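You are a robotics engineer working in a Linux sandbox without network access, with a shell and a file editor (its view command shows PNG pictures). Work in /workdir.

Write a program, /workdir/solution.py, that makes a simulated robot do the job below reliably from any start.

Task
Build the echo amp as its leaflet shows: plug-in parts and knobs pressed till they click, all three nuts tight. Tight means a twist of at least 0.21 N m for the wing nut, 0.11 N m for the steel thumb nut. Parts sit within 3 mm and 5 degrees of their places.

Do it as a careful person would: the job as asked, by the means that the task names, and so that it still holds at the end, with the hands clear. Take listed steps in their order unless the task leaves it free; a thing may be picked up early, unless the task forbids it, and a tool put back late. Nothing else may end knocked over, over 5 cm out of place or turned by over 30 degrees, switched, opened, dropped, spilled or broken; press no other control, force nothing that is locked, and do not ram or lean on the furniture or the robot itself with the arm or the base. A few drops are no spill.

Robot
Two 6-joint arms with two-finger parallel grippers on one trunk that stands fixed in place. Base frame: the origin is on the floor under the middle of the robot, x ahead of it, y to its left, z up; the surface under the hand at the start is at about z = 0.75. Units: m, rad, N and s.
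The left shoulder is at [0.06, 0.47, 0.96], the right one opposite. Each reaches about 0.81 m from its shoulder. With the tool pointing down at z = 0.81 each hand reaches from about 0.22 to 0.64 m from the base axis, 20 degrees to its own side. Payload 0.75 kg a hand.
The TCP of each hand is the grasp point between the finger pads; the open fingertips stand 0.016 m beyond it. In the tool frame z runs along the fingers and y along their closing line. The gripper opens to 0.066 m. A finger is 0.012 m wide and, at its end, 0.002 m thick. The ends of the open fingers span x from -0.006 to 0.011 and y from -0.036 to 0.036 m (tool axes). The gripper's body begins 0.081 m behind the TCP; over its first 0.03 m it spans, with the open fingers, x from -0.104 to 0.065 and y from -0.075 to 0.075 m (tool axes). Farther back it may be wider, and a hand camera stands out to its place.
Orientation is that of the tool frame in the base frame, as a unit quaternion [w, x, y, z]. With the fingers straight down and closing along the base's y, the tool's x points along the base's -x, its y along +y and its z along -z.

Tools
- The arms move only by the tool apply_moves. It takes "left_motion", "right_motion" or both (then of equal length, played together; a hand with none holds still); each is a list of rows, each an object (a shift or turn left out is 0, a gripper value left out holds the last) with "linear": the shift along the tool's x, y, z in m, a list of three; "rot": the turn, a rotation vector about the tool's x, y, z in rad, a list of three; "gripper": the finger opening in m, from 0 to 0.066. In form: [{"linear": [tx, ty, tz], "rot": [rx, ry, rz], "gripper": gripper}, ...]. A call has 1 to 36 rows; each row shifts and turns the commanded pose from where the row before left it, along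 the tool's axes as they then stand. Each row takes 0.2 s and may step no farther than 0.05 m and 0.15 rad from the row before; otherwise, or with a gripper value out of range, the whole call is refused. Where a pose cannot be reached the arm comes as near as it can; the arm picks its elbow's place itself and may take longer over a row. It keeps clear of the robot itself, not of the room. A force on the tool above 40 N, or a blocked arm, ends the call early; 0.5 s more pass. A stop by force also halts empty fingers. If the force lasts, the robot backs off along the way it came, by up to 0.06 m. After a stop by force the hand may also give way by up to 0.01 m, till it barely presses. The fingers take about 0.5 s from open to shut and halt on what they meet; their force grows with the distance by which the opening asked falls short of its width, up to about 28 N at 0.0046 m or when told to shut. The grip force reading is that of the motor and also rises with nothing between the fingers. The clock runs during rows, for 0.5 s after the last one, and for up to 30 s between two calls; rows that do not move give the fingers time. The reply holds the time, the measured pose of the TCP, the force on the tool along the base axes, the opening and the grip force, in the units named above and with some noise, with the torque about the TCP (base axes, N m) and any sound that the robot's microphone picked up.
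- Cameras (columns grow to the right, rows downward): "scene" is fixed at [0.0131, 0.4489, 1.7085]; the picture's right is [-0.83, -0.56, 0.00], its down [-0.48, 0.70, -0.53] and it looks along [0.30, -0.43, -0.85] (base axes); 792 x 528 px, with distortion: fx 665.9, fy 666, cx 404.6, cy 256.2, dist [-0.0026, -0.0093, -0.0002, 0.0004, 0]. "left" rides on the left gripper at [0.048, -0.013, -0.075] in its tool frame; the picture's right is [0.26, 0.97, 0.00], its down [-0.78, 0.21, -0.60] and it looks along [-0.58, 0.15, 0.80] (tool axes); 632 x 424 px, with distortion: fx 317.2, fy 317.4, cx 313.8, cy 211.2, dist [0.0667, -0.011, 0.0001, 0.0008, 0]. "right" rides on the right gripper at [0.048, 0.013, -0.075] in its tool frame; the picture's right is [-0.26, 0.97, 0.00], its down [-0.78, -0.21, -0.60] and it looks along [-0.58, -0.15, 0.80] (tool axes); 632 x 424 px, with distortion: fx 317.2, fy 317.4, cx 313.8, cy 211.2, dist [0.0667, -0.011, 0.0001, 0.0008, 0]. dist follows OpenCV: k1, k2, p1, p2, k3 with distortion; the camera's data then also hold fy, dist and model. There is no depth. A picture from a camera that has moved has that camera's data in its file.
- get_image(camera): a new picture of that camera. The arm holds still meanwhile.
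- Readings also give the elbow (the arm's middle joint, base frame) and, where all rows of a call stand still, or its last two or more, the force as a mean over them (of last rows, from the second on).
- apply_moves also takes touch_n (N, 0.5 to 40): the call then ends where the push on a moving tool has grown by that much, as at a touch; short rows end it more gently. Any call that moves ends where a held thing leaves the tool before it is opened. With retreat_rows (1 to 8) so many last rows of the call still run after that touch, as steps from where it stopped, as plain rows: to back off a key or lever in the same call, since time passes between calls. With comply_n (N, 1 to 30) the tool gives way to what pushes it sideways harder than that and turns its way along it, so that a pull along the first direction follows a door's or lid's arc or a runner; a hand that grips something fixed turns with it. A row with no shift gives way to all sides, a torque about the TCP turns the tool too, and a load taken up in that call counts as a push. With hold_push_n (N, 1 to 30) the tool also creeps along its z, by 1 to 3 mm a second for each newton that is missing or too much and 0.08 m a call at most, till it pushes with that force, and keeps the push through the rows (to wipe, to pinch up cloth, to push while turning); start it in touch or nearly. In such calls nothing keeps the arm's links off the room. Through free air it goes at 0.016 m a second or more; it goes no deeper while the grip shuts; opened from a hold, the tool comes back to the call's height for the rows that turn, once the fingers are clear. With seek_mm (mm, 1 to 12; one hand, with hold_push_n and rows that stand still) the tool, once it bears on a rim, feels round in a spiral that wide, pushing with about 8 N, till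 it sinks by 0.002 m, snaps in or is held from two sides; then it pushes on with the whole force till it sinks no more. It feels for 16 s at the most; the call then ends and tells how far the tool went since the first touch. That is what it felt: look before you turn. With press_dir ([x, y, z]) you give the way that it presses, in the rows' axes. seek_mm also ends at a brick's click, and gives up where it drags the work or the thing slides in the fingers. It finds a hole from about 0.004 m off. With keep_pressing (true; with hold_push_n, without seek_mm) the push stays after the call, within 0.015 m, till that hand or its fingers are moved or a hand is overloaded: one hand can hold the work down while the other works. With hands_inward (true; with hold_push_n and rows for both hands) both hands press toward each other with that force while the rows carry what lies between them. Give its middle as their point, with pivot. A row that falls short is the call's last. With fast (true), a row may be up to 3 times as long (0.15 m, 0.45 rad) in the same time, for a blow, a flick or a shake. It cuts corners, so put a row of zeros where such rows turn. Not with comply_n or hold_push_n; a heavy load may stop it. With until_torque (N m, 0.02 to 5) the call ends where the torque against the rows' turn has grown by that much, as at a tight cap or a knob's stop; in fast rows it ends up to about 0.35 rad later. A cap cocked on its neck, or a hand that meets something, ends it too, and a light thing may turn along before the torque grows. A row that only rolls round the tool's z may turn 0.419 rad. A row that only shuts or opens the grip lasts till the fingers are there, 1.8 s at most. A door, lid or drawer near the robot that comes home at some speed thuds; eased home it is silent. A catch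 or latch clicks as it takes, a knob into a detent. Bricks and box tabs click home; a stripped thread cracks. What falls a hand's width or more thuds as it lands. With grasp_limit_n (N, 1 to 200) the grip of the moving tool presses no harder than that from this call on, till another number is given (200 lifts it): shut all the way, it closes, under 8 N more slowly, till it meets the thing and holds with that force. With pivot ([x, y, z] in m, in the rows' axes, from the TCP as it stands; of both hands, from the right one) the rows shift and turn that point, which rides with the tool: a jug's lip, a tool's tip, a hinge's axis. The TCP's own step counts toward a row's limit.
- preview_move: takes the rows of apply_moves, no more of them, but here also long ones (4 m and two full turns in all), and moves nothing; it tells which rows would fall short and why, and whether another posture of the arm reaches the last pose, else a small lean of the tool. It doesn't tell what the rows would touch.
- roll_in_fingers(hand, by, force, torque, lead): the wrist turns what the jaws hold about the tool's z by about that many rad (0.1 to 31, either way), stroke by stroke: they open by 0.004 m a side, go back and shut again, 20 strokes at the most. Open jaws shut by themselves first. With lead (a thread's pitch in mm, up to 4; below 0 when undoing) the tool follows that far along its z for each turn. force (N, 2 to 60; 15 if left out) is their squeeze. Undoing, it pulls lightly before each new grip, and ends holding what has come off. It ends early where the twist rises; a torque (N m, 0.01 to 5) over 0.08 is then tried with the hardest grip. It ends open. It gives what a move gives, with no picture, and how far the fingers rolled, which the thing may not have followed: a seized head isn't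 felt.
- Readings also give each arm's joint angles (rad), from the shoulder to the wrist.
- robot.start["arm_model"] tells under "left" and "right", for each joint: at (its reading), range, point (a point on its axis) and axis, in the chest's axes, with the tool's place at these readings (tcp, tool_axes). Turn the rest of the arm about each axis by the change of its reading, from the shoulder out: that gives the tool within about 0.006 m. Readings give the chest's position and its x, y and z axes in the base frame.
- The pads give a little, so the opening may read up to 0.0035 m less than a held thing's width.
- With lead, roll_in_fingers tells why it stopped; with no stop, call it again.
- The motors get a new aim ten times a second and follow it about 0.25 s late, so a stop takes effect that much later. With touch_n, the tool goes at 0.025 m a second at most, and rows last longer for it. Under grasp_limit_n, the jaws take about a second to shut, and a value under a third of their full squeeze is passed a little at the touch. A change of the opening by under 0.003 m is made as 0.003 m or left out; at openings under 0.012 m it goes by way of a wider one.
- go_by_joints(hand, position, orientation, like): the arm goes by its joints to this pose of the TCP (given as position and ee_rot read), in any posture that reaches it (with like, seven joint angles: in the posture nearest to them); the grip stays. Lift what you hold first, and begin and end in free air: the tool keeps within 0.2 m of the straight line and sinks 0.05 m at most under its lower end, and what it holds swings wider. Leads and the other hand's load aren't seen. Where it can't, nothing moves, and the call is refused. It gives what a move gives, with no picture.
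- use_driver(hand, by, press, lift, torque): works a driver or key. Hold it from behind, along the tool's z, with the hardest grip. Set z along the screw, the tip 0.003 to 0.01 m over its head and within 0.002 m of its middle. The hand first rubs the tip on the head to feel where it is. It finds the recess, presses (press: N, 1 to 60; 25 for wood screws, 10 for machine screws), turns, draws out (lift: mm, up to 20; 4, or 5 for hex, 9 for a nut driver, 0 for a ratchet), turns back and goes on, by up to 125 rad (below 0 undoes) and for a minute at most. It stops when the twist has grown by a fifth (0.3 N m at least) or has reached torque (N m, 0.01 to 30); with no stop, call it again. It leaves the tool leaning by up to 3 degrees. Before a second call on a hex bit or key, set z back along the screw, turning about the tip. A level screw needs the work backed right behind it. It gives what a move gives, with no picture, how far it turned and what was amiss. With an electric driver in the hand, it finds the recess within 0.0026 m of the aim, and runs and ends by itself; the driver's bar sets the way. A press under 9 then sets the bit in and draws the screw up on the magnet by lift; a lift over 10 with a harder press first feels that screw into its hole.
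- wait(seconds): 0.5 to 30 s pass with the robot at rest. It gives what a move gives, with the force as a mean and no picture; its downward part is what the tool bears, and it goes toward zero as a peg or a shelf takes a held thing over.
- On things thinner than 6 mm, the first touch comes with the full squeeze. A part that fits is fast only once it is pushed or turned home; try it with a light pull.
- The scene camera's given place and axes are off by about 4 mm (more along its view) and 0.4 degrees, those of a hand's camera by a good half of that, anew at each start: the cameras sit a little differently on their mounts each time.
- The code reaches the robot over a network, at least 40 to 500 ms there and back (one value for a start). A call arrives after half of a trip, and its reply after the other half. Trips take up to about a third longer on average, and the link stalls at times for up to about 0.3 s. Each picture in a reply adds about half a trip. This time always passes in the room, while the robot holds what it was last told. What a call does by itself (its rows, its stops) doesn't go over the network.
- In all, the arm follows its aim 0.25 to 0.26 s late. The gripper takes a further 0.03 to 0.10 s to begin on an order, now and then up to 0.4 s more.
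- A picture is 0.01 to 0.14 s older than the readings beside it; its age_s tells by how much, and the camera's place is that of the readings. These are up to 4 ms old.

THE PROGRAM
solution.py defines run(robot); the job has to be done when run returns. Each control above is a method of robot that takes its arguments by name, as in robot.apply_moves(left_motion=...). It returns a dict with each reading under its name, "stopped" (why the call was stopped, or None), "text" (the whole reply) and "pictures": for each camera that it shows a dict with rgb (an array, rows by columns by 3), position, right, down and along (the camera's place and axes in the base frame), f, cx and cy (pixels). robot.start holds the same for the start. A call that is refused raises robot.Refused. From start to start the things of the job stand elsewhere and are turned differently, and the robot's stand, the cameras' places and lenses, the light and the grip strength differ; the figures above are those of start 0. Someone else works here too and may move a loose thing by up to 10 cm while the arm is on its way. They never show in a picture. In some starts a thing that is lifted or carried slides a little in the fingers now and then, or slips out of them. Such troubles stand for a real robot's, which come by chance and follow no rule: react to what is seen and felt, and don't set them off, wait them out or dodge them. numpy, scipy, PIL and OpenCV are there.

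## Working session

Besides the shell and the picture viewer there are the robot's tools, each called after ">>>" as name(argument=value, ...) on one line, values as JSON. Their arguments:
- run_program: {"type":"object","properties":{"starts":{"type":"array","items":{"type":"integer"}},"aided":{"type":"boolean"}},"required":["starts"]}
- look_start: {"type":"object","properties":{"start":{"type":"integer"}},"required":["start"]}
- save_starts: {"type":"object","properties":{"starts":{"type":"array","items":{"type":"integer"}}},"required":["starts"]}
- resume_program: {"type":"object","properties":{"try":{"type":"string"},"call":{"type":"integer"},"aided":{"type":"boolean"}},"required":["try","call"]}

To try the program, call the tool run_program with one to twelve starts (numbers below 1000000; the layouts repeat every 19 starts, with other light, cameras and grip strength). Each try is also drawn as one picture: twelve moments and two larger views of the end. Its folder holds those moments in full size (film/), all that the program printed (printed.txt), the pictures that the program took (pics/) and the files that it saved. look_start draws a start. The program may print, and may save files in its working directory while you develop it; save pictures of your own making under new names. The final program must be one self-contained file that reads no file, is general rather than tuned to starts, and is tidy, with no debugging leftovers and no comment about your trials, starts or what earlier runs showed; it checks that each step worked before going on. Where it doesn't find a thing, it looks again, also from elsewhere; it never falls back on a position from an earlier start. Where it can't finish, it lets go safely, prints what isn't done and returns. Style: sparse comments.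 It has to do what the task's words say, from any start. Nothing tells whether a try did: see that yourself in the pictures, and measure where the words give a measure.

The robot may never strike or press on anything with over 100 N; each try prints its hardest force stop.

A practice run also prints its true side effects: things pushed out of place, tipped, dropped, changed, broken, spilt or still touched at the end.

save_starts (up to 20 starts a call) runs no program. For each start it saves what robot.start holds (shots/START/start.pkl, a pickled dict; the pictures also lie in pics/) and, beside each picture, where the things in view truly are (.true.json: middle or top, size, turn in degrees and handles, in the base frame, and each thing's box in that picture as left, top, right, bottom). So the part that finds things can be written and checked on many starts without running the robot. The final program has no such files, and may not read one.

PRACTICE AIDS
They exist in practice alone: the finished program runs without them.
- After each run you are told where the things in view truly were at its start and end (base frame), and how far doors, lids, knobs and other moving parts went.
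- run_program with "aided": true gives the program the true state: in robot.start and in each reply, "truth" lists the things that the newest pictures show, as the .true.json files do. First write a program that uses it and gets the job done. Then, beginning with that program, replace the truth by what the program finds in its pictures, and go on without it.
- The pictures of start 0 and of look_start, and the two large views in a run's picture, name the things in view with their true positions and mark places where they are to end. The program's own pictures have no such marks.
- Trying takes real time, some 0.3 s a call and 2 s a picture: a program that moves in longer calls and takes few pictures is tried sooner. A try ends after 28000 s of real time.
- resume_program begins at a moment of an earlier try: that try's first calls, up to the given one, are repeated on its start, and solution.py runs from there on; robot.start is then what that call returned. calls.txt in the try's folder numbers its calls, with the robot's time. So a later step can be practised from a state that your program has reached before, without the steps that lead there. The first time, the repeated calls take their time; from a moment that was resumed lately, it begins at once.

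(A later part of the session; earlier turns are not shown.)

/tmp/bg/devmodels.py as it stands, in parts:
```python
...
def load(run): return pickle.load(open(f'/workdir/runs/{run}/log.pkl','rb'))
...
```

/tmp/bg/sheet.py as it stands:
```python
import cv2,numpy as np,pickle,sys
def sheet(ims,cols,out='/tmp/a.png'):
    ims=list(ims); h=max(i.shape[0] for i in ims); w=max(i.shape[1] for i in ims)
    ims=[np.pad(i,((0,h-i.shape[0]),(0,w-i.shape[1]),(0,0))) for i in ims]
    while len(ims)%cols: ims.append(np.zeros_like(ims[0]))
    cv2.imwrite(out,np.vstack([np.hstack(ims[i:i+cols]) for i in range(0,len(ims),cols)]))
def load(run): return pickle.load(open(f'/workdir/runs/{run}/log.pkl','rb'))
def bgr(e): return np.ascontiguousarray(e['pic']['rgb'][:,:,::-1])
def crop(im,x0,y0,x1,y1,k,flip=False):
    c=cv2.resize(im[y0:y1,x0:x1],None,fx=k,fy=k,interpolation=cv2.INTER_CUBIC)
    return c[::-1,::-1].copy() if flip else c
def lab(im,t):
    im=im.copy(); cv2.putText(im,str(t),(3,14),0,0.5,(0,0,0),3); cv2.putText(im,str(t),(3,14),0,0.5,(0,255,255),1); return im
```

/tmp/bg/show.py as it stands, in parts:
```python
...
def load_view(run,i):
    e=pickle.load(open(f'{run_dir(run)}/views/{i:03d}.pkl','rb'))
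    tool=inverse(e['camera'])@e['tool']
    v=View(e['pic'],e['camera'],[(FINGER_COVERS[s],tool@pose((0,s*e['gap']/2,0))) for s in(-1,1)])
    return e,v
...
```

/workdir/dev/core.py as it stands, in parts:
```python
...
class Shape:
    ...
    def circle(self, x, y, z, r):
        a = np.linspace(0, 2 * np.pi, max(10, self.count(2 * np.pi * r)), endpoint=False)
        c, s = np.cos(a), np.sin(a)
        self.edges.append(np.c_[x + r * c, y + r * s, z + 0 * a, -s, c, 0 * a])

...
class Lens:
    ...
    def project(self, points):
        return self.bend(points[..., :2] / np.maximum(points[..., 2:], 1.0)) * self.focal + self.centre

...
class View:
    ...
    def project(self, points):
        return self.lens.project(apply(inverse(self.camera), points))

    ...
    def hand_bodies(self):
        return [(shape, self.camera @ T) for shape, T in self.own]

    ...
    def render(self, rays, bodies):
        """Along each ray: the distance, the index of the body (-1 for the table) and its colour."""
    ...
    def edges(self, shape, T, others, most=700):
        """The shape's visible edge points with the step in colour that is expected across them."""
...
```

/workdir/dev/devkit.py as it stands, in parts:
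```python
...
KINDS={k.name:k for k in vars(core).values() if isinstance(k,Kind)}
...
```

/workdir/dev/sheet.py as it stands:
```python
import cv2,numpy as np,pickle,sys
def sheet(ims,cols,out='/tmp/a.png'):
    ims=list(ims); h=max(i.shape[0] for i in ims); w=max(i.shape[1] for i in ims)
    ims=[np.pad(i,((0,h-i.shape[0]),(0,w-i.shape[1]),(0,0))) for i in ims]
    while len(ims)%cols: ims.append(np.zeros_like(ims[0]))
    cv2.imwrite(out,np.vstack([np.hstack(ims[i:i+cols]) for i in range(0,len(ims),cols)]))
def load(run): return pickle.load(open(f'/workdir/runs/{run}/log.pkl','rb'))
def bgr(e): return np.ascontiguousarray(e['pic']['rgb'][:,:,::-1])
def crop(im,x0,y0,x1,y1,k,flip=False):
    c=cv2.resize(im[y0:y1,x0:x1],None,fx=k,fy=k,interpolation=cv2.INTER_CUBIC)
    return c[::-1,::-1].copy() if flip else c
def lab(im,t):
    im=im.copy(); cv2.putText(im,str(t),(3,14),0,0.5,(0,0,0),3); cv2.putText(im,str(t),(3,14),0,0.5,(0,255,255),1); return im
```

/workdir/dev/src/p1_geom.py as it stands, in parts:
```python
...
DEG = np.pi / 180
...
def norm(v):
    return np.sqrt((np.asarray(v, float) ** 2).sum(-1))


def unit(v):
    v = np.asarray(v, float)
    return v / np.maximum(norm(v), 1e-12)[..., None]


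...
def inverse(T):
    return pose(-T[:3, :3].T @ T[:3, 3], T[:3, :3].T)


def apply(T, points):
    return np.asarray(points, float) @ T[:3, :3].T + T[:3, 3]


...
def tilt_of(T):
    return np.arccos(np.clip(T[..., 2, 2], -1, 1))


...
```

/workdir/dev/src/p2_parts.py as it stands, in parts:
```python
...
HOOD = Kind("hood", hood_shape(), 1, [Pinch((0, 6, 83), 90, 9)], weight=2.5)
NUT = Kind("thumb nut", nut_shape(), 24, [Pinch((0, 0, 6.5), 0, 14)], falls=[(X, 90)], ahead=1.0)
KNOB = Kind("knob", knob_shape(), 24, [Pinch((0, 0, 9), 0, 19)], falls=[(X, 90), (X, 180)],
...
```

```bash
cd /workdir/dev; cat > _t.py <<'EOF'
from show import *
for i in (119,121,123,125,127):
    e,v=load_view('067_start250',i)
    print(i,'tool',e['tool'][:3,3].round(),'cam',e['camera'][:3,3].round())
    for n,T,_ in e['things']:
        if n in('thumb nut','knob','hood','chassis') or 'hood' in n: print('   ',n,T[:3,3].round(1),round(tilt_of(T)/DEG))
    bodies=[(KINDS[n].shape,T) for n,T,_ in e['things']]
    k=min(range(len(bodies)),key=lambda k:norm(bodies[k][1][:3,3]-e['tool'][:3,3]))
    s,T=bodies[k]; oth=bodies[:k]+bodies[k+1:]
    print('  edges',len(v.edges(s,T,oth)[0]),len(v.edges(s,T,[])[0])); own=v.own; v.own=[]; print('  no hand',len(v.edges(s,T,[])[0]))
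EOF
python3 _t.py; grep -n "def nut_shape" -A6 src/p2_parts.py; grep -n "def finger_shape" -A14 src/p2_parts.py; sed -n 1,110p src/p2_parts.py | grep -n "" | sed -n 1,20p; grep -n "class Shape" -A95 src/p1_geom.py
```

```text
119 tool [500.   4. 790.] cam [469.  63. 838.]
    chassis [365.3  15.7 750.4] 0
    hood [365.1  15.  757.5] 0
    knob [434.9 377.9 750.1] 0
    knob [363.8 161.4 750.3] 0
    knob [585.6 422.8 750. ] 1
    knob [498.2 479.4 749.9] 0
    thumb nut [ 634.  -433.6  749.8] 0
    thumb nut [501.4  -0.2 771. ] 0
  edges 17 17
  no hand 84
121 tool [464. 222. 787.] cam [450. 261. 857.]
    chassis [365.5  15.3 750.4] 0
    hood [365.2  14.4 757.5] 0
    knob [435.  377.8 750.2] 0
    knob [363.9 161.3 750.3] 0
    knob [585.6 422.8 750. ] 1
    knob [498.2 479.4 749.9] 0
    thumb nut [ 634.  -433.7  749.8] 0
    thumb nut [464.4 223.5 769.3] 0
  edges 21 21
  no hand 79
123 tool [460. 230. 785.] cam [445. 270. 855.]
    chassis [365.8  15.3 750.5] 0
    hood [365.4  14.5 757.5] 0
    knob [435.  377.9 750.2] 0
    knob [364.  161.3 750.4] 1
    knob [585.6 422.9 750. ] 1
    knob [498.2 479.5 749.9] 0
    thumb nut [460.3 231.2 767. ] 0
    thumb nut [ 633.8 -434.   750. ] 0
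  edges 14 14
  no hand 79
125 tool [461. 230. 785.] cam [448. 270. 856.]
    chassis [365.7  15.4 750.5] 0
    hood [365.3  14.6 757.5] 0
    knob [434.9 377.9 750.1] 0
    knob [364.  161.3 750.4] 1
    knob [585.6 423.  750. ] 1
    knob [498.2 479.5 749.9] 0
    thumb nut [460.7 230.9 768.1] 1
    thumb nut [ 634.2 -433.5  750. ] 0
  edges 11 11
  no hand 79
127 tool [462. 229. 785.] cam [448. 269. 856.]
    chassis [365.7  15.3 750.5] 0
    hood [365.3  14.5 757.5] 0
    knob [434.9 377.9 750.2] 0
    knob [363.9 161.3 750.5] 1
    knob [585.6 423.  750. ] 1
    knob [498.2 479.5 749.9] 0
    thumb nut [462.  229.8 767.8] 0
    thumb nut [ 633.9 -433.7  750. ] 0
  edges 11 11
  no hand 79
117:def nut_shape():
118-    s = Shape(1.2)
119-    s.drum(0, 0, 6.95, 0, 10, STEEL)
120-    s.spot(0, 0, 2.8, 10, BORE)
121-    return s.done()
122-
123-
181:def finger_shape(side, margin):
182-    s = Shape(1.5)
183-    rings = [[(x, side * u, z + margin) for x in (x0 - margin, x1 + margin) for u in (inner, outer + margin)]
184-             for z, x0, x1, inner, outer in FINGER]
185-    for near, far in zip(rings, rings[1:]):
186-        s.wedge(near + far, BLACK)
187-    for k in (0, 3):
188-        s.line(rings[0][k], rings[1][k])
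189-    s.line(rings[0][0], rings[0][2])
190-    return s.done()
191-
192-
193-TIP = 16.0
194-PINCH = np.array([3.0, 0.0, 11.0])
195-DOWN = np.diag([-1.0, 1.0, -1.0])
1:# ---------------------------------------------------------------- the kit
2:
3:# Colours are red, green, blue and the finish: 1 mirrors its surroundings, -1 is rounded and shows no creases.
4:BENCH = (215, 202, 172, 0)
5:BLACK = (45, 44, 44, 0)
6:SLATE = (66, 66, 70, 0)
7:WHITE = (235, 230, 222, 0)
8:STEEL = (175, 175, 172, 1)
9:PLATE = (150, 155, 160, 1)
10:SILVER = (190, 192, 190, 1)
11:BORE = (75, 70, 55, 0)
12:BRASS = (190, 140, 45, 0)
13:COPPER = (190, 95, 35, -1)
14:GREEN = (52, 105, 67, 0)
15:POT = (55, 125, 92, 0)
16:BLUE = (60, 110, 210, 0)
17:NAVY = (52, 66, 125, 0)
18:RED = (205, 60, 52, 0)
19:BROWN = (185, 125, 60, 0)
20:ORANGE = (250, 160, 60, 0)
131:class Shape:
132-    """A body made of convex solids, with sample points on its edges."""
133-
134-    PLANES = 8
135-
136-    def __init__(self, step):
137-        self.step = step
138-        self.solids, self.hulls, self.edges, self.drums = [], [], [], []
139-
140-    def count(self, length):
141-        return max(1, int(round(length / self.step)))
142-
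143-    def line(self, a, b):
144-        a, b = np.array(a, float), np.array(b, float)
145-        n = self.count(norm(b - a))
146-        share = (np.arange(n)[:, None] + 0.7) / (n + 0.4)
147-        self.edges.append(np.c_[a + share * (b - a), np.tile(unit(b - a), (n, 1))])
148-
149-    def circle(self, x, y, z, r):
150-        a = np.linspace(0, 2 * np.pi, max(10, self.count(2 * np.pi * r)), endpoint=False)
151-        c, s = np.cos(a), np.sin(a)
152-        self.edges.append(np.c_[x + r * c, y + r * s, z + 0 * a, -s, c, 0 * a])
153-
154-    def add(self, planes, corners, colour, drum=(0, 0, 1e4, 0)):
155-        planes = np.array(planes, float)
156-        planes = planes[np.arange(self.PLANES) % len(planes)]
157-        corners = np.array(corners, float)
158-        self.solids.append((planes, drum, colour, corners.min(0), corners.max(0)))
159-        self.hulls.append(corners)
160-
161-    def box(self, x, y, width, depth, z0, z1, colour, edges=True):
162-        low, high = (x - width / 2, y - depth / 2, z0), (x + width / 2, y + depth / 2, z1)
163-        planes = np.r_[np.c_[np.eye(3), high], -np.c_[np.eye(3), low]]
164-        corners = np.array(list(itertools.product(*zip(low, high))))
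165-        self.add(planes, corners, colour)
166-        for i, bit in itertools.product(range(8), (1, 2, 4)):
167-            if edges and not i & bit and (z1 - z0 > 0.5 or i & 1):
168-                self.line(corners[i], corners[i | bit])
169-
170-    def drum(self, x, y, r, z0, z1, colour, bore=0, rims=(0, 1), sides=True):
171-        corners = [(x + r * np.cos(a), y + r * np.sin(a), z) for a in np.arange(12) * np.pi / 6 for z in (z0, z1)]
172-        self.add([(0, 0, 1, z1), (0, 0, -1, -z0)], corners, colour, (x, y, r, bore))
173-        for end in rims:
174-            self.circle(x, y, (z0, z1)[end], r)
175-        if bore:
176-            self.circle(x, y, z1, bore)
177-        if sides:
178-            n = self.count(z1 - z0)
179-            self.drums += [(x, y, z0 + (k + 0.7) / (n + 0.4) * (z1 - z0), r) for k in range(n)]
180-
181-    def spot(self, x, y, r, z, colour):
182-        self.drum(x, y, r, z, z + 0.02, colour, rims=(1,), sides=False)
183-
184-    def frame(self, x, y, width, depth, wall, z0, z1, colour):
185-        for s in (-1, 1):
186-            self.box(x + s * (width - wall) / 2, y, wall, depth, z0, z1, colour, False)
187-            self.box(x, y + s * (depth - wall) / 2, width, wall, z0, z1, colour, False)
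188-        for inset, z in itertools.product((0, wall), (z0, z1)):
189-            ring = [(x + i * (width / 2 - inset), y + j * (depth / 2 - inset), z)
190-                    for i, j in ((-1, -1), (1, -1), (1, 1), (-1, 1))]
191-            for k in range(4):
192-                self.line(ring[k - 1], ring[k])
193-                if z == z0 and not inset:
194-                    self.line(ring[k], (*ring[k][:2], z1))
195-
196-    def wedge(self, corners, colour):
197-        planes = np.unique(ConvexHull(corners).equations.round(6), axis=0)
198-        self.add(planes * (1, 1, 1, -1), corners, colour)
199-
200-    def done(self):
201-        planes, drums, colours, low, high = (np.array(a, float) for a in zip(*self.solids))
202-        self.planes, self.tubes, self.colours = planes, drums, colours
203-        self.centres, self.radii = (low + high) / 2, norm(high - low) / 2
204-        largest = ((high - low) * np.roll(high - low, 1, 1)).sum(1).argmax()
205-        self.colour, self.heart = colours[largest], self.centres[largest]
206-        self.low, self.high = low.min(0), high.max(0)
207-        self.middle, self.radius = (self.low + self.high) / 2, norm(self.high - self.low) / 2
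208-        self.edges = np.vstack(self.edges) if self.edges else np.zeros((0, 6))
209-        self.points = self.edges[::len(self.edges) // 150 + 1, :3]
210-        self.drums = np.array(self.drums, float).reshape(-1, 4)
211-        return self
212-
213-    def footprint(self, margin=0.0, count=2):
214-        """A grid over the rectangle that the upright body stands in."""
215-        xs, ys = (np.linspace(self.low[k] - margin, self.high[k] + margin, count) for k in (X, Y))
216-        return np.array([(x, y, 0) for x in xs for y in ys])
217-
218-    def outline(self, eye):
219-        """Edge points and their tangents, with the drums' silhouettes as seen from eye."""
220-        rows = [self.edges]
221-        to_eye = eye[:2] - self.drums[:, :2]
222-        bearing = np.arctan2(to_eye[:, 1], to_eye[:, 0])
223-        half = np.arccos(np.minimum(self.drums[:, 3] / np.maximum(norm(to_eye), 1e-6), 1))
224-        for a in (bearing - half, bearing + half):
225-            points = self.drums[:, :3] + self.drums[:, 3:] * np.c_[np.cos(a), np.sin(a), 0 * a]
226-            rows.append(np.c_[points, np.tile(UP, (len(a), 1))])
```

```bash
cd /workdir/dev; cat > _t.py <<'EOF'
from show import *
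print(FINGER)
for i in (116,121,):
    e,v=load_view('067_start250',i)
    print('cam in tool',(inverse(e['tool'])@e['camera'])[:3,3].round(1))
    bodies=[(KINDS[n].shape,T) for n,T,_ in e['things']]
    k=min(range(len(bodies)),key=lambda k:norm(bodies[k][1][:3,3]-e['tool'][:3,3]))
    s,T=bodies[k]
    eye=v.camera[:3,3]
    pts=apply(T,s.edges[:,:3]); top=s.edges[:,2]>9
    d,ix,c=v.render(unit(pts-eye),[(s,T)]+v.hand_bodies())
    print(np.c_[ix,d-norm(pts-eye)][top][::4].round(1).tolist())
    hit=eye+unit(pts-eye)*d[:,None]
    print(apply(inverse(e['tool']),hit)[top][::8].round(1).tolist())
EOF
python3 _t.py; sed -n 226,257p src/p1_geom.py
```

```text
[(16, -1.3, 7.5, 0, 2), (-15, -12.5, 15, 3, 15.1), (-45, -26, 29, 3, 27), (-78, -26, 29, 0, 30)]
cam in tool [ 48.8  11.9 -76.4]
[[0.0, 0.0], [0.0, 0.0], [-1.0, 99903.4], [-1.0, 99902.8], [1.0, 1.6], [1.0, 2.3], [-1.0, 99902.3], [-1.0, 99902.9], [2.0, -60.3], [0.0, 0.0], [0.0, 0.0], [0.0, 0.0], [0.0, 0.0]]
[[2.8, 6.7, 7.9], [-41150.9, -11340.9, 90332.1], [4.3, -7.1, 10.3], [-52479.4, -16054.8, 83485.8], [30.0, 9.3, -45.5], [5.4, -0.6, 9.1], [0.5, 0.6, 6.7]]
cam in tool [ 40.  -14.8 -70.3]
[[1.0, -66.1], [0.0, 0.0], [1.0, -58.3], [1.0, -58.7], [1.0, -62.2], [1.0, -66.6], [1.0, -70.0], [1.0, -71.2], [1.0, -69.8], [1.0, -65.4], [1.0, -62.4], [1.0, -65.3], [1.0, -67.6]]
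[[30.0, -9.1, -50.0], [30.0, -9.7, -45.5], [30.0, -12.5, -48.6], [30.0, -12.2, -52.7], [30.0, -10.1, -52.1], [30.0, -10.7, -48.4], [30.0, -11.0, -51.3]]
            rows.append(np.c_[points, np.tile(UP, (len(a), 1))])
        rows = np.vstack(rows)
        return rows[:, :3], rows[:, 3:]

    def cast(self, eye, rays):
        """First hits of unit rays: which rays, how far, on which solid, with which normal."""
        offset = self.centres - eye
        along = rays @ offset.T
        i, j = np.nonzero((offset ** 2).sum(1) - along ** 2 < self.radii ** 2)
        d, planes, rows = rays[i], self.planes[j], np.arange(len(i))
        rate = np.einsum("pkc,pc->pk", planes[..., :3], d) + 1e-12
        t = (self.planes[..., 3] - self.planes[..., :3] @ eye)[j] / rate
        entries = np.where(rate < 0, t, -np.inf)
        face = entries.argmax(1)
        enter, leave = entries[rows, face], np.where(rate > 0, t, np.inf).min(1)
        normal = planes[rows, face, :3]
        start, flat = eye[:2] - self.tubes[j, :2], d[:, :2]
        a, b = (flat ** 2).sum(1) + 1e-12, (start * flat).sum(1)
        base = b * b - a * (start ** 2).sum(1)
        outer, inner = (np.sqrt(np.maximum(base + a * self.tubes[j, k] ** 2, 0)) for k in (2, 3))
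        on_side = (-b - outer) / a > enter
        enter, leave = np.maximum(enter, (-b - outer) / a), np.minimum(leave, (-b + outer) / a)
        in_bore = np.abs(enter * a + b) < inner
        enter = np.where(in_bore, (-b + inner) / a, enter)
        radial = unit(np.c_[start + enter[:, None] * flat, 0 * a])
        normal = np.where(in_bore[:, None], -radial, np.where(on_side[:, None], radial, normal))
        hit = np.nonzero((enter < leave) & (enter > 0))[0]
        hit = hit[np.lexsort((enter[hit], i[hit]))]
        hit = hit[np.diff(i[hit], prepend=-1) > 0]
        return i[hit], enter[hit], j[hit], normal[hit]
```

```bash
cd /workdir/dev; cat > _t.py <<'EOF'
from show import *
import sys
def mounts(run):
    out=[]
    for f in sorted(glob.glob(run+'/views/*.pkl')):
        e=pickle.load(open(f,'rb')); M=inverse(e['tool'])@e['camera']
        out.append((int(f[-7:-4]),M[:3,3]))
    return out
m=mounts('/workdir/runs/067_start250')
last={}
for i,p in m:
    s=p[1]>0
    if s not in last or norm(last[s]-p)>0.7: print(i,p.round(1)); last[s]=p
for run in sorted(glob.glob('/workdir/runs/06[67]_*')):
    m=mounts(run); 
    l=[p for i,p in m if p[1]<0]; r=[p for i,p in m if p[1]>0]
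    print(run[-12:],(l[0]-(48,-13,-75)).round(1),(l[-1]-(48,-13,-75)).round(1),(r[0]-(48,13,-75)).round(1),(r[-1]-(48,13,-75)).round(1))
EOF
python3 _t.py; sed -n 1,110p src/p5_arm.py
```

```text
0 [ 40.1 -14.7 -69.6]
1 [ 48.6  12.4 -76.7]
121 [ 40.  -14.8 -70.3]
066_start225 [ 2.3 -0.8 -2.9] [ 2.2 -0.8 -1.9] [-1.4  1.4 -3.8] [-1.5  1.3 -3.5]
066_start228 [-2.9  0.7  0.5] [-3.   0.5  0.2] [-0.8 -0.9  0.3] [-0.6 -1.1  0.8]
066_start229 [-2.   1.8  0.3] [-2.3  1.6  2. ] [-3.  -1.1  0.5] [-2.7 -1.   0.4]
066_start230 [-1.9  0.7  4.1] [-2.2  0.5  4.8] [-0.3 -1.7  1.5] [-0.1 -1.7  1.8]
066_start231 [-2.5  2.1  1. ] [-2.4  1.7  1. ] [-0.3 -0.6 -2.8] [-0.1 -0.7 -2.4]
066_start232 [-2.6  1.3 -0.4] [-2.3  1.4 -0.3] [ 1.3 -4.3 -1.1] [ 1.4 -4.2 -1.7]
066_start233 [-1.8  0.7 -0.1] [-2.   0.7  1.6] [-3.7 -2.1  0.8] [-3.5 -1.7  0. ]
066_start234 [ 2.2  1.6 -3.6] [ 2.   1.3 -3.3] [-2.6 -1.9  1.1] [-2.4 -1.9  0.6]
066_start235 [-1.2 -0.4  1.6] [-1.2 -0.7  1.8] [-2.1 -1.1  1.6] [-2.  -1.1  2.1]
066_start236 [-0.3  1.4 -4.6] [-0.4  1.2 -4.1] [-1.9  0.2 -0.1] [-1.8  0.4 -0.1]
066_start237 [ 2.   0.2 -3.2] [ 1.8  0.3 -1.4] [ 1.2 -2.8 -0.4] [ 1.1 -2.5  0.1]
066_start238 [ 2.8 -1.8 -0.9] [ 2.9 -1.6  0.1] [-0.8  1.2 -2.6] [-0.7  1.8 -2.6]
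067_start239 [-3.5  1.4 -1.2] [-3.7  1.7 -0.4] [ 1.8 -2.3  1.3] [ 1.9 -2.3  1.5]
067_start240 [-1.5  2.5  1.2] [-1.4  2.2  1.3] [-1.5  2.5 -0.4] [-1.6  2.8 -0.3]
067_start241 [-4.   1.8 -0.4] [-3.6  2.  -0.8] [-0.8 -0.3 -1.9] [-0.8 -0.8 -1.4]
067_start242 [-4.   1.   1.4] [-4.   1.3  1.8] [-0.3 -0.7  0.2] [-0.3 -0.6  0.1]
067_start243 [-1.6  0.   2.3] [-1.7  0.1  1.7] [ 1.2 -1.  -2.2] [ 1.1 -1.2 -1.7]
067_start244 [-0.2  1.9  2.2] [-0.3  1.8  3.2] [ 1.4 -2.4 -0.3] [ 1.3 -2.3 -0.2]
067_start245 [ 2.8  0.1 -3.1] [ 2.5 -0.1 -1.9] [ 0.1  0.5 -3.7] [ 0.7  0.7 -4.6]
067_start246 [ 1.3  1.3 -3.3] [ 1.   1.2 -1.8] [-1.9  0.2  0.3] [-1.9  0.3  0. ]
067_start247 [-1.3  1.3 -1.1] [-1.2  1.3 -1.4] [-0.6 -0.8  0.6] [-0.5 -1.2  1. ]
067_start248 [-5.1  3.3  4.2] [-5.2  3.7  5.5] [-6.8 -2.4  5.5] [-6.8 -2.3  5.5]
067_start250 [-7.9 -1.7  5.4] [-8.  -1.8  4.4] [ 0.6 -0.6 -1.7] [ 0.8 -1.1 -1.4]
067_start254 [-2.1 -1.  -2. ] [-2.1 -1.1 -1.9] [-2.  -0.6  4.8] [-1.7 -0.6  4.9]
# ---------------------------------------------------------------- the arms

UPPER_ARM = np.array([59.55, 0.0, 300.0])
FOREARM, HAND_LENGTH = 300.0, 199.7
LOWEST = np.array([-3.0, -1.7, 0.0, -3.0, 0.1, -3.0])
HIGHEST = np.array([3.0, 1.2, 3.05, 3.0, 2.17, 3.0])
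STRETCH = norm(UPPER_ARM) + FOREARM
WOBBLE = spread(0.25, 0.06)
HOP = 12.0
SWAY = 0.02
# A joint trails its aim by the sag, and by the friction band against its motion.
SAG = np.array([0, -18, -8, 0, 0, 0]) * 1e-3
BAND = np.array([2.5, 14, 9, 5, 5, 4]) * 1e-3
STIFFNESS = np.array([43, 265, 106, 10.4, 37, 10.4]) * 1e3


def chain(q):
    """Tool poses from the shoulder for joint angles (..., 6), with the joints' points and axes."""
    waist = about(Z, q[..., 0])
    fore = waist @ about(Y, q[..., 1] + q[..., 2])
    rolled = fore @ about(Z, q[..., 3])
    hand = rolled @ about(Y, q[..., 4]) @ about(Z, q[..., 5])
    elbow = waist @ about(Y, q[..., 1]) @ UPPER_ARM
    wrist = elbow + FOREARM * fore[..., Z]
    points = np.stack([0 * elbow, 0 * elbow, elbow, wrist, wrist, wrist], -2)
    axes = np.stack([waist[..., Z], waist[..., Y], waist[..., Y], fore[..., Z], rolled[..., Y], hand[..., Z]], -2)
    return pose(wrist + HAND_LENGTH * hand[..., Z], hand), points, axes


def joints_for(T):
    """Joint angles for tool poses from the shoulder, and the reach to spare (below 0: out of reach)."""
    wrist = T[..., :3, 3] - HAND_LENGTH * T[..., :3, Z]
    upper, bend = norm(UPPER_ARM), np.arctan2(UPPER_ARM[X], UPPER_ARM[Z])
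    elbow = np.arccos(np.clip((norm(wrist) ** 2 - upper ** 2 - FOREARM ** 2) / (2 * upper * FOREARM), -1, 1))
    waist = np.arctan2(wrist[..., Y], wrist[..., X])
    shoulder = np.arctan2(norm(wrist[..., :2]), wrist[..., Z]) - bend
    shoulder = shoulder - np.arctan2(FOREARM * np.sin(elbow), upper + FOREARM * np.cos(elbow))
    M = np.swapaxes(about(Z, waist) @ about(Y, shoulder + elbow + bend), -1, -2) @ T[..., :3, :3]
    q = np.stack([waist, shoulder, elbow + bend, np.arctan2(M[..., 1, 2], M[..., 0, 2]),
                  np.arccos(np.clip(M[..., 2, 2], -1, 1)), np.arctan2(M[..., 2, 1], -M[..., 2, 0])], -1)
    return q, np.minimum(STRETCH - norm(wrist), 200 * np.minimum(q - LOWEST, HIGHEST - q).min(-1))


def camera_pose(picture):
    u, _, vt = np.linalg.svd(np.array([picture[k] for k in ("right", "down", "along")], float).T)
    return pose(1000 * np.array(picture["position"], float), u @ vt)


class Arm(Frame):
    """An arm as the frame of its tool. Its state: joint offsets, joint sag and what those leave unexplained."""

    def __init__(self, robot, kalman, name):
        self.robot, self.kalman, self.name, self.parent = robot, kalman, name, None
        start = robot.start
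        model, chest = start["arm_model"][name], 1000 * np.array(start["chest position"])
        self.shoulder = 1000 * np.array(model["point"][1]) + chest.round()
        self.signs = np.array([-1, 1, 1, -1, 1, -1]) if name == "left" else np.ones(6)
        self.state = np.zeros(18)
        sag = np.array([0, 0.08, 0.2, 0.5, 0.5, 0]) * DEG
        self.slot = kalman.add(self, block_diag(np.eye(6) * (1.5 * DEG) ** 2, np.diag(sag ** 2), WOBBLE))
        self.held, self.hold, self.load, self.opening, self.heard, self.parked = None, None, 0.0, 66.0, "", False
        self.read, self.q, self.lead, self.offset, self.gain = None, None, np.zeros(6), np.zeros(6), None
        self.take_in(start)
        self.read = pose(1000 * np.array(model["tcp"]) + chest.round(), Rotation.from_matrix(
            np.array(model["tool_axes"]).T).as_matrix())
        self.mount = inverse(self.read) @ camera_pose(start["pictures"][name])
        self.aim = self.exact_joints()
        self.camera = Frame(kalman, self, self.mount, spread(2.5, 0.25))
        self.refresh()

    def take_in(self, reply):
        w, x, y, z = reply[f"{self.name}_ee_rot"]
        self.reply = reply
        self.q = np.array(reply[f"{self.name}_joint angles"])[[0, 1, 3, 4, 5, 6]] * self.signs
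        self.gap = 1000 * reply[f"{self.name}_finger_gap"]
        self.force = np.array(reply[f"{self.name}_contact_force"])
        self.moved_to(pose(1000 * np.array(reply[f"{self.name}_position"]), Rotation.from_quat([x, y, z, w]).as_matrix()))

    def moved_to(self, read):
        if self.read is not None:
            step = twist_between(self.read, read)
            self.forget(norm(step[:3]) / 150 + norm(step[3:]) / 1.5)
        self.read = read
        self.refresh()

    def forget(self, amount):
        kept, last = np.exp(-amount), slice(self.slot.stop - 6, self.slot.stop)
        self.state[12:] *= kept
        self.kalman.cov[last] *= kept
        self.kalman.cov[:, last] *= kept
        self.kalman.cov[last, last] += (1 - kept ** 2) * WOBBLE

    def torques(self, q):
        T, points, axes = chain(q)
        masses = [(points[2], 9, 2), (points[3], 6, 3), (apply(T, (-20, 0, -85)), 6, 6), (T[:3, 3], self.load, 6)]
        return sum(weight / 1000 * (axes * np.cross(at - points, -UP)).sum(1) * (np.arange(6) < carriers)
                   for at, weight, carriers in masses)

    def bend(self, q):
        return self.state[:6] + self.state[6:12] * self.torques(q)

    def twists(self, q):
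        T, points, axes = chain(q)
        return np.c_[np.cross(axes, T[:3, 3] - points), axes].T

    def refresh(self):
        unread = inverse(chain(self.q)[0]) @ shifted(self.read, -self.shoulder)
        self.local = nudged(shifted(chain(self.q + self.bend(self.q))[0] @ unread, self.shoulder), self.state[12:])

    def jacobian(self):
```

```bash
cd /workdir/dev; sed -n '/===== 16/,$p' ../runs/067_start248/log.txt | cut -c1-170 | head -70; cat > _t.py <<'EOF'
from show import *
ims=[]
for run,i in (('067_start250',121),('067_start250',120),('067_start248',140),('067_start245',140)):
    e,v=load_view(run,i)
    im=np.clip(v.rgb*v.gain*1.6,0,255).astype(np.uint8)[:,:,::-1].copy()
    im=cv2.resize(im,None,fx=1.18,fy=1.18)
    for s in(-1,1):
        rings=[[(x,s*(u+e['gap']/2),z) for x in (x0,x1) for u in (inner,outer)] for z,x0,x1,inner,outer in FINGER]
        for k,col in zip(range(4),((255,0,0),(255,255,0),(0,0,255),(0,255,255))):
            for a,b in zip(rings,rings[1:]):
                pts=np.linspace(a[k],b[k],25); loc=apply(inverse(e['camera'])@e['tool'],pts); ok=loc[:,2]>5
                for p in v.lens.project(loc[ok]): cv2.circle(im,tuple((p*1.18).round().astype(int).tolist()),1,col,-1)
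    ims.append(lab(im[::-1,::-1].copy(),f'{run} {i} gap {e["gap"]}'))
sheet(ims,2)
EOF
python3 _t.py
```

```text
===== 16 thumb nut
PLAN thumb nut right grip 0 14 tilt 0 at [ 280. -420.  750.] stop None 0.0
  v146 r|thumb 0.96/53 1.0 2.2
  v147 r|hood 0.96/136 0.8 0.1|chass NO 0.15/7 0.0 0.0|tone  0.79/19 0.1 0.0|thumb 0.96/54 0.1 0.6
  v148 r|hood 0.93/73 0.8 0.1|tone  0.83/20 0.2 0.0|thumb 0.95/53 0.0 0.2
   enter 0 1 [ 0.4  14.08] [1.17 7.14] [0. 0. 0.] [ 2.6  4.3 12.7]
  v149 r|hood 0.95/65 1.3 0.2|thumb NO 0.28/23 0.0 0.0
  v150 r|hood 0.93/135 0.7 0.1|chass 0.79/19 0.2 0.0|tone  0.96/23 0.1 0.0|thumb NO 0.34/26 0.0 0.0
   stroke 0 [0.  4.6] 0.1 [-2. -2. -1.  4.  3.  4.  4.] 0.0 T z818.0 y65

FAIL Failed('the grip missed the thumb nut') screw:2339 < fill:2466 < work:2496
SAVED f2 call 1320 t 1671.8
Setback: the grip missed the thumb nut.
SAVED s16_2 call 1387 t 1763.9
===== 16 thumb nut
  v151 r|hood 0.92/155 1.9 0.1|chass 0.83/17 0.2 0.0|tone  0.85/41 0.1 0.0|thumb NO 0.28/21 0.0 0.0

FAIL Failed('the thumb nut is not on its thread') lose:1621 < screw:2331 < fill:2466 < work:2496
SAVED f3 call 1390 t 1767.1
Setback: the thumb nut is not on its thread.
|thum 0.82 0.80 0.70 0.58 0.57 0.57 0.51|thum 0.82 0.80 0.70 0.58 0.57 0.57 0.51   unconfirmed thumb nut [False, False]
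SAVED s16_3 call 1456 t 1872.1
===== 16 thumb nut

FAIL Failed('no thumb nut is in sight') pick:2451 < fill:2459 < work:2496
SAVED f4 call 1456 t 1872.1
Setback: no thumb nut is in sight.
|thum 0.90 0.86 0.72 0.69 0.67 0.60 0.53|thum 0.90 0.86 0.72 0.69 0.67 0.60 0.53   unconfirmed thumb nut [False, False]
SAVED s16_4 call 1521 t 1971.4
===== 16 thumb nut

FAIL Failed('no thumb nut is in sight') pick:2451 < fill:2459 < work:2496
SAVED f5 call 1521 t 1971.4
Setback: no thumb nut is in sight.
|thum 0.82 0.75 0.74 0.66 0.64 0.59 0.59|thum 0.82 0.75 0.74 0.66 0.64 0.59 0.59   unconfirmed thumb nut [False, False]
SAVED s16_5 call 1586 t 2072.2
===== 16 thumb nut

FAIL Failed('no thumb nut is in sight') pick:2451 < fill:2459 < work:2496
SAVED f6 call 1586 t 2072.2
Setback: no thumb nut is in sight.
```

View /tmp/a.png

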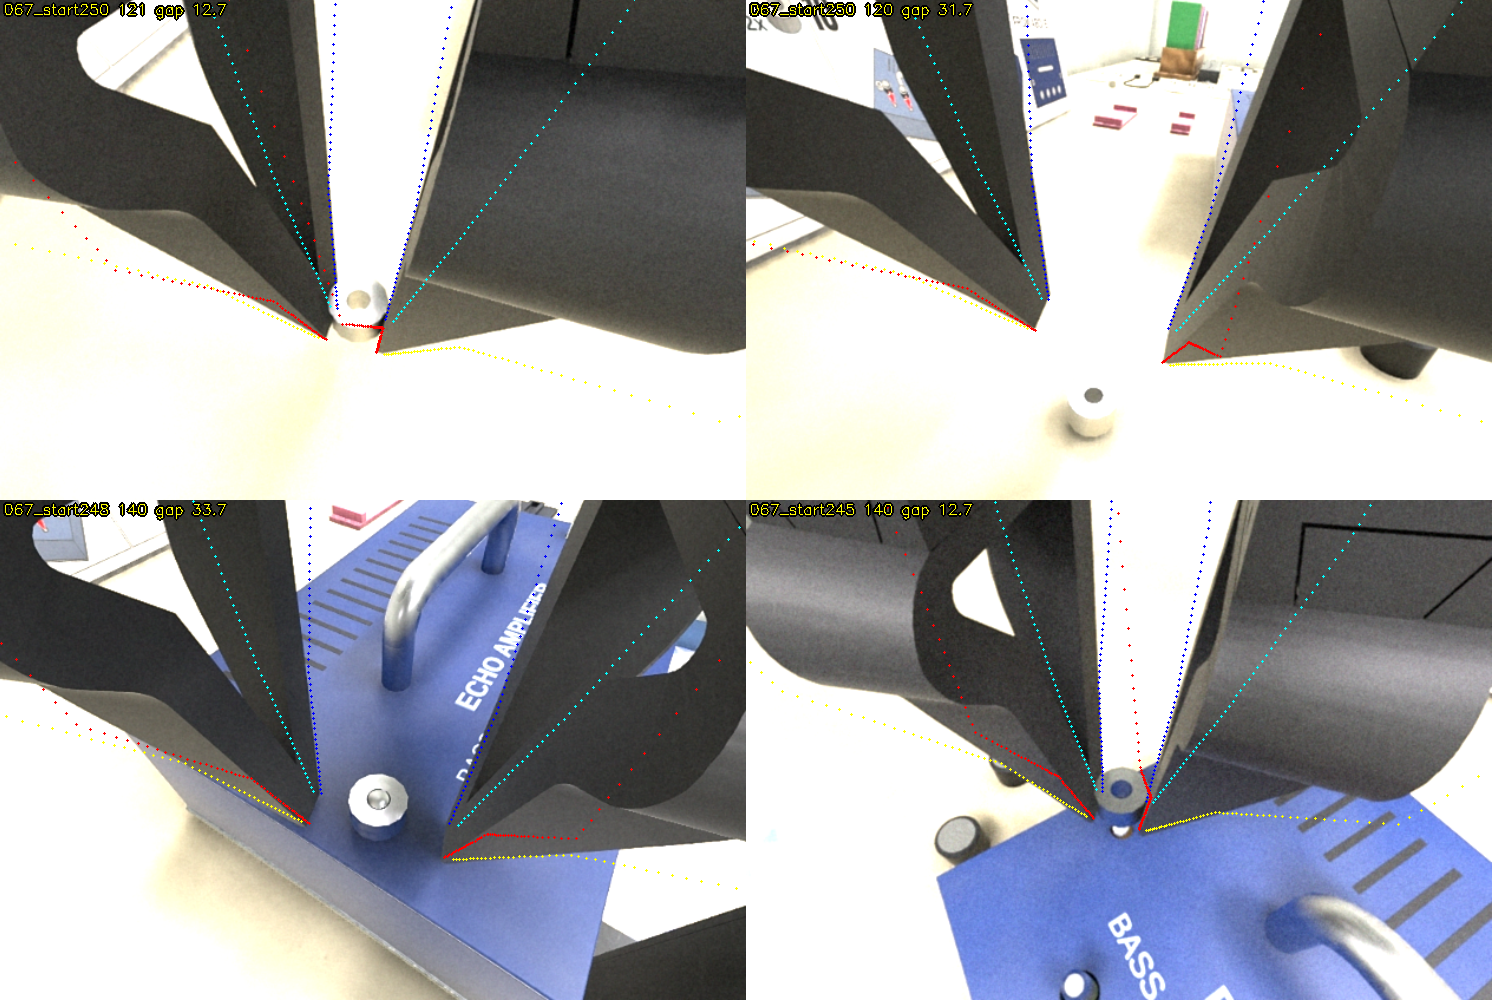

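```bash
cd /workdir/dev; python3 show.py 067_start248 c 146 147 148 149 150 151; sed -n '/===== 15/,/===== 16/p' ../runs/067_start248/log.txt | cut -c1-150 | head -24; grep -n "#13[01][0-9]\|^13[01][0-9]" ../runs/067_start248/calls.txt | cut -c1-220 | head -30
```

```text
===== 15 thumb nut
PLAN thumb nut right grip 5 14 tilt 24 at [ 290. -119.  750.] stop (array([440.,  60., 750.]), 0) 7.2
  v113 r|thumb 0.93/42 0.4 0.1
  v114 r|thumb 1.00/46 0.1 0.5
  v115 r|thumb 0.95/60 1.5 0.0
PLAN thumb nut left grip 0 14 tilt 0 at [440.  59. 750.] stop None 0.1
  v116 l|thumb 0.92/61 0.9 1.9
  v117 l|hood 0.89/67 0.4 0.1|chass NO 0.75/6 0.0 0.0|thumb 0.95/62 0.2 0.8
  v118 l|hood 0.87/65 0.1 0.1|thumb 0.98/63 0.1 0.2
   enter 0 0 [ 0.31 13.83] [0.65 6.65] [0. 0. 0.] [-0.1 -0.2  4.1]
  v119 l|hood 0.96/117 0.5 0.4|chass 1.00/19 0.0 0.1|tone  0.79/19 0.1 0.1|thumb 0.84/69 0.6 0.1
  v120 l|hood 0.89/88 0.2 0.1|thumb 0.81/62 0.1 0.0
   stroke 0 [0.3 4.9] 0.1 [-8. -7. -2. -6. -1. -5. -7.] 0.0 T z820.0 y121
  v121 l|hood 0.92/97 0.2 0.1|thumb 0.77/60 0.3 0.1
   stroke 1 [0.1 4.3] 0.1 [ 3. -1. -1. -3.  0.  0. -2.] 0.0 T z820.0 y-59
  v122 l|hood 0.92/96 0.5 0.1|thumb 0.76/59 0.2 0.0
   stroke 2 [0.1 3.8] 0.097 [-3. -7. -5. -6. -0. -6. -2.] 0.0 T z820.0 y122
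  v123 l|hood 0.92/97 0.7 0.1|thumb 0.79/62 0.4 0.0
   stroke 3 [0.2 3.3] 0.077 [ 3. -0. -1. -1. -6.  1. -2.] 0.0 T z819.0 y-58
  v124 l|hood 0.91/95 0.5 0.1|thumb 0.77/60 0.4 0.1
   stroke 4 [0.2 2.9] 0.074 [-4. -0. -3.  2. -3.  1. -1.] 0.0 T z819.0 y122
  v125 l|hood 0.92/96 0.2 0.1|thumb 0.78/61 0.3 0.0
   stroke 5 [0.2 2.5] 0.071 [ 1.  4. -3.  7.  4.  2. -0. -3.] 0.0 T z818.0 y-57
  v126 l|hood 0.92/96 0.3 0.1|thumb 0.83/65 0.3 0.0
1300:1300 1651.8 s go_by_joints
1301:1301 1652.7 s go_by_joints
1302:1302 1653.5 s go_by_joints
1303:1303 1654.3 s go_by_joints
1304:1304 1655.0 s go_by_joints
1305:1305 1655.9 s go_by_joints
1306:1306 1657.0 s go_by_joints
1307:1307 1658.1 s go_by_joints
1308:1308 1659.2 s go_by_joints
1309:1309 1660.3 s go_by_joints
1310:1310 1661.4 s go_by_joints
1311:1311 1662.5 s go_by_joints
1312:1312 1663.7 s go_by_joints
1313:1313 1664.7 s apply_moves
1314:1314 1664.7 s get_image
1315:1315 1665.8 s go_by_joints
1316:1316 1668.8 s go_by_joints
1317:1317 1668.9 s get_image
1318:1318 1669.9 s go_by_joints
1319:1319 1670.8 s go_by_joints
```

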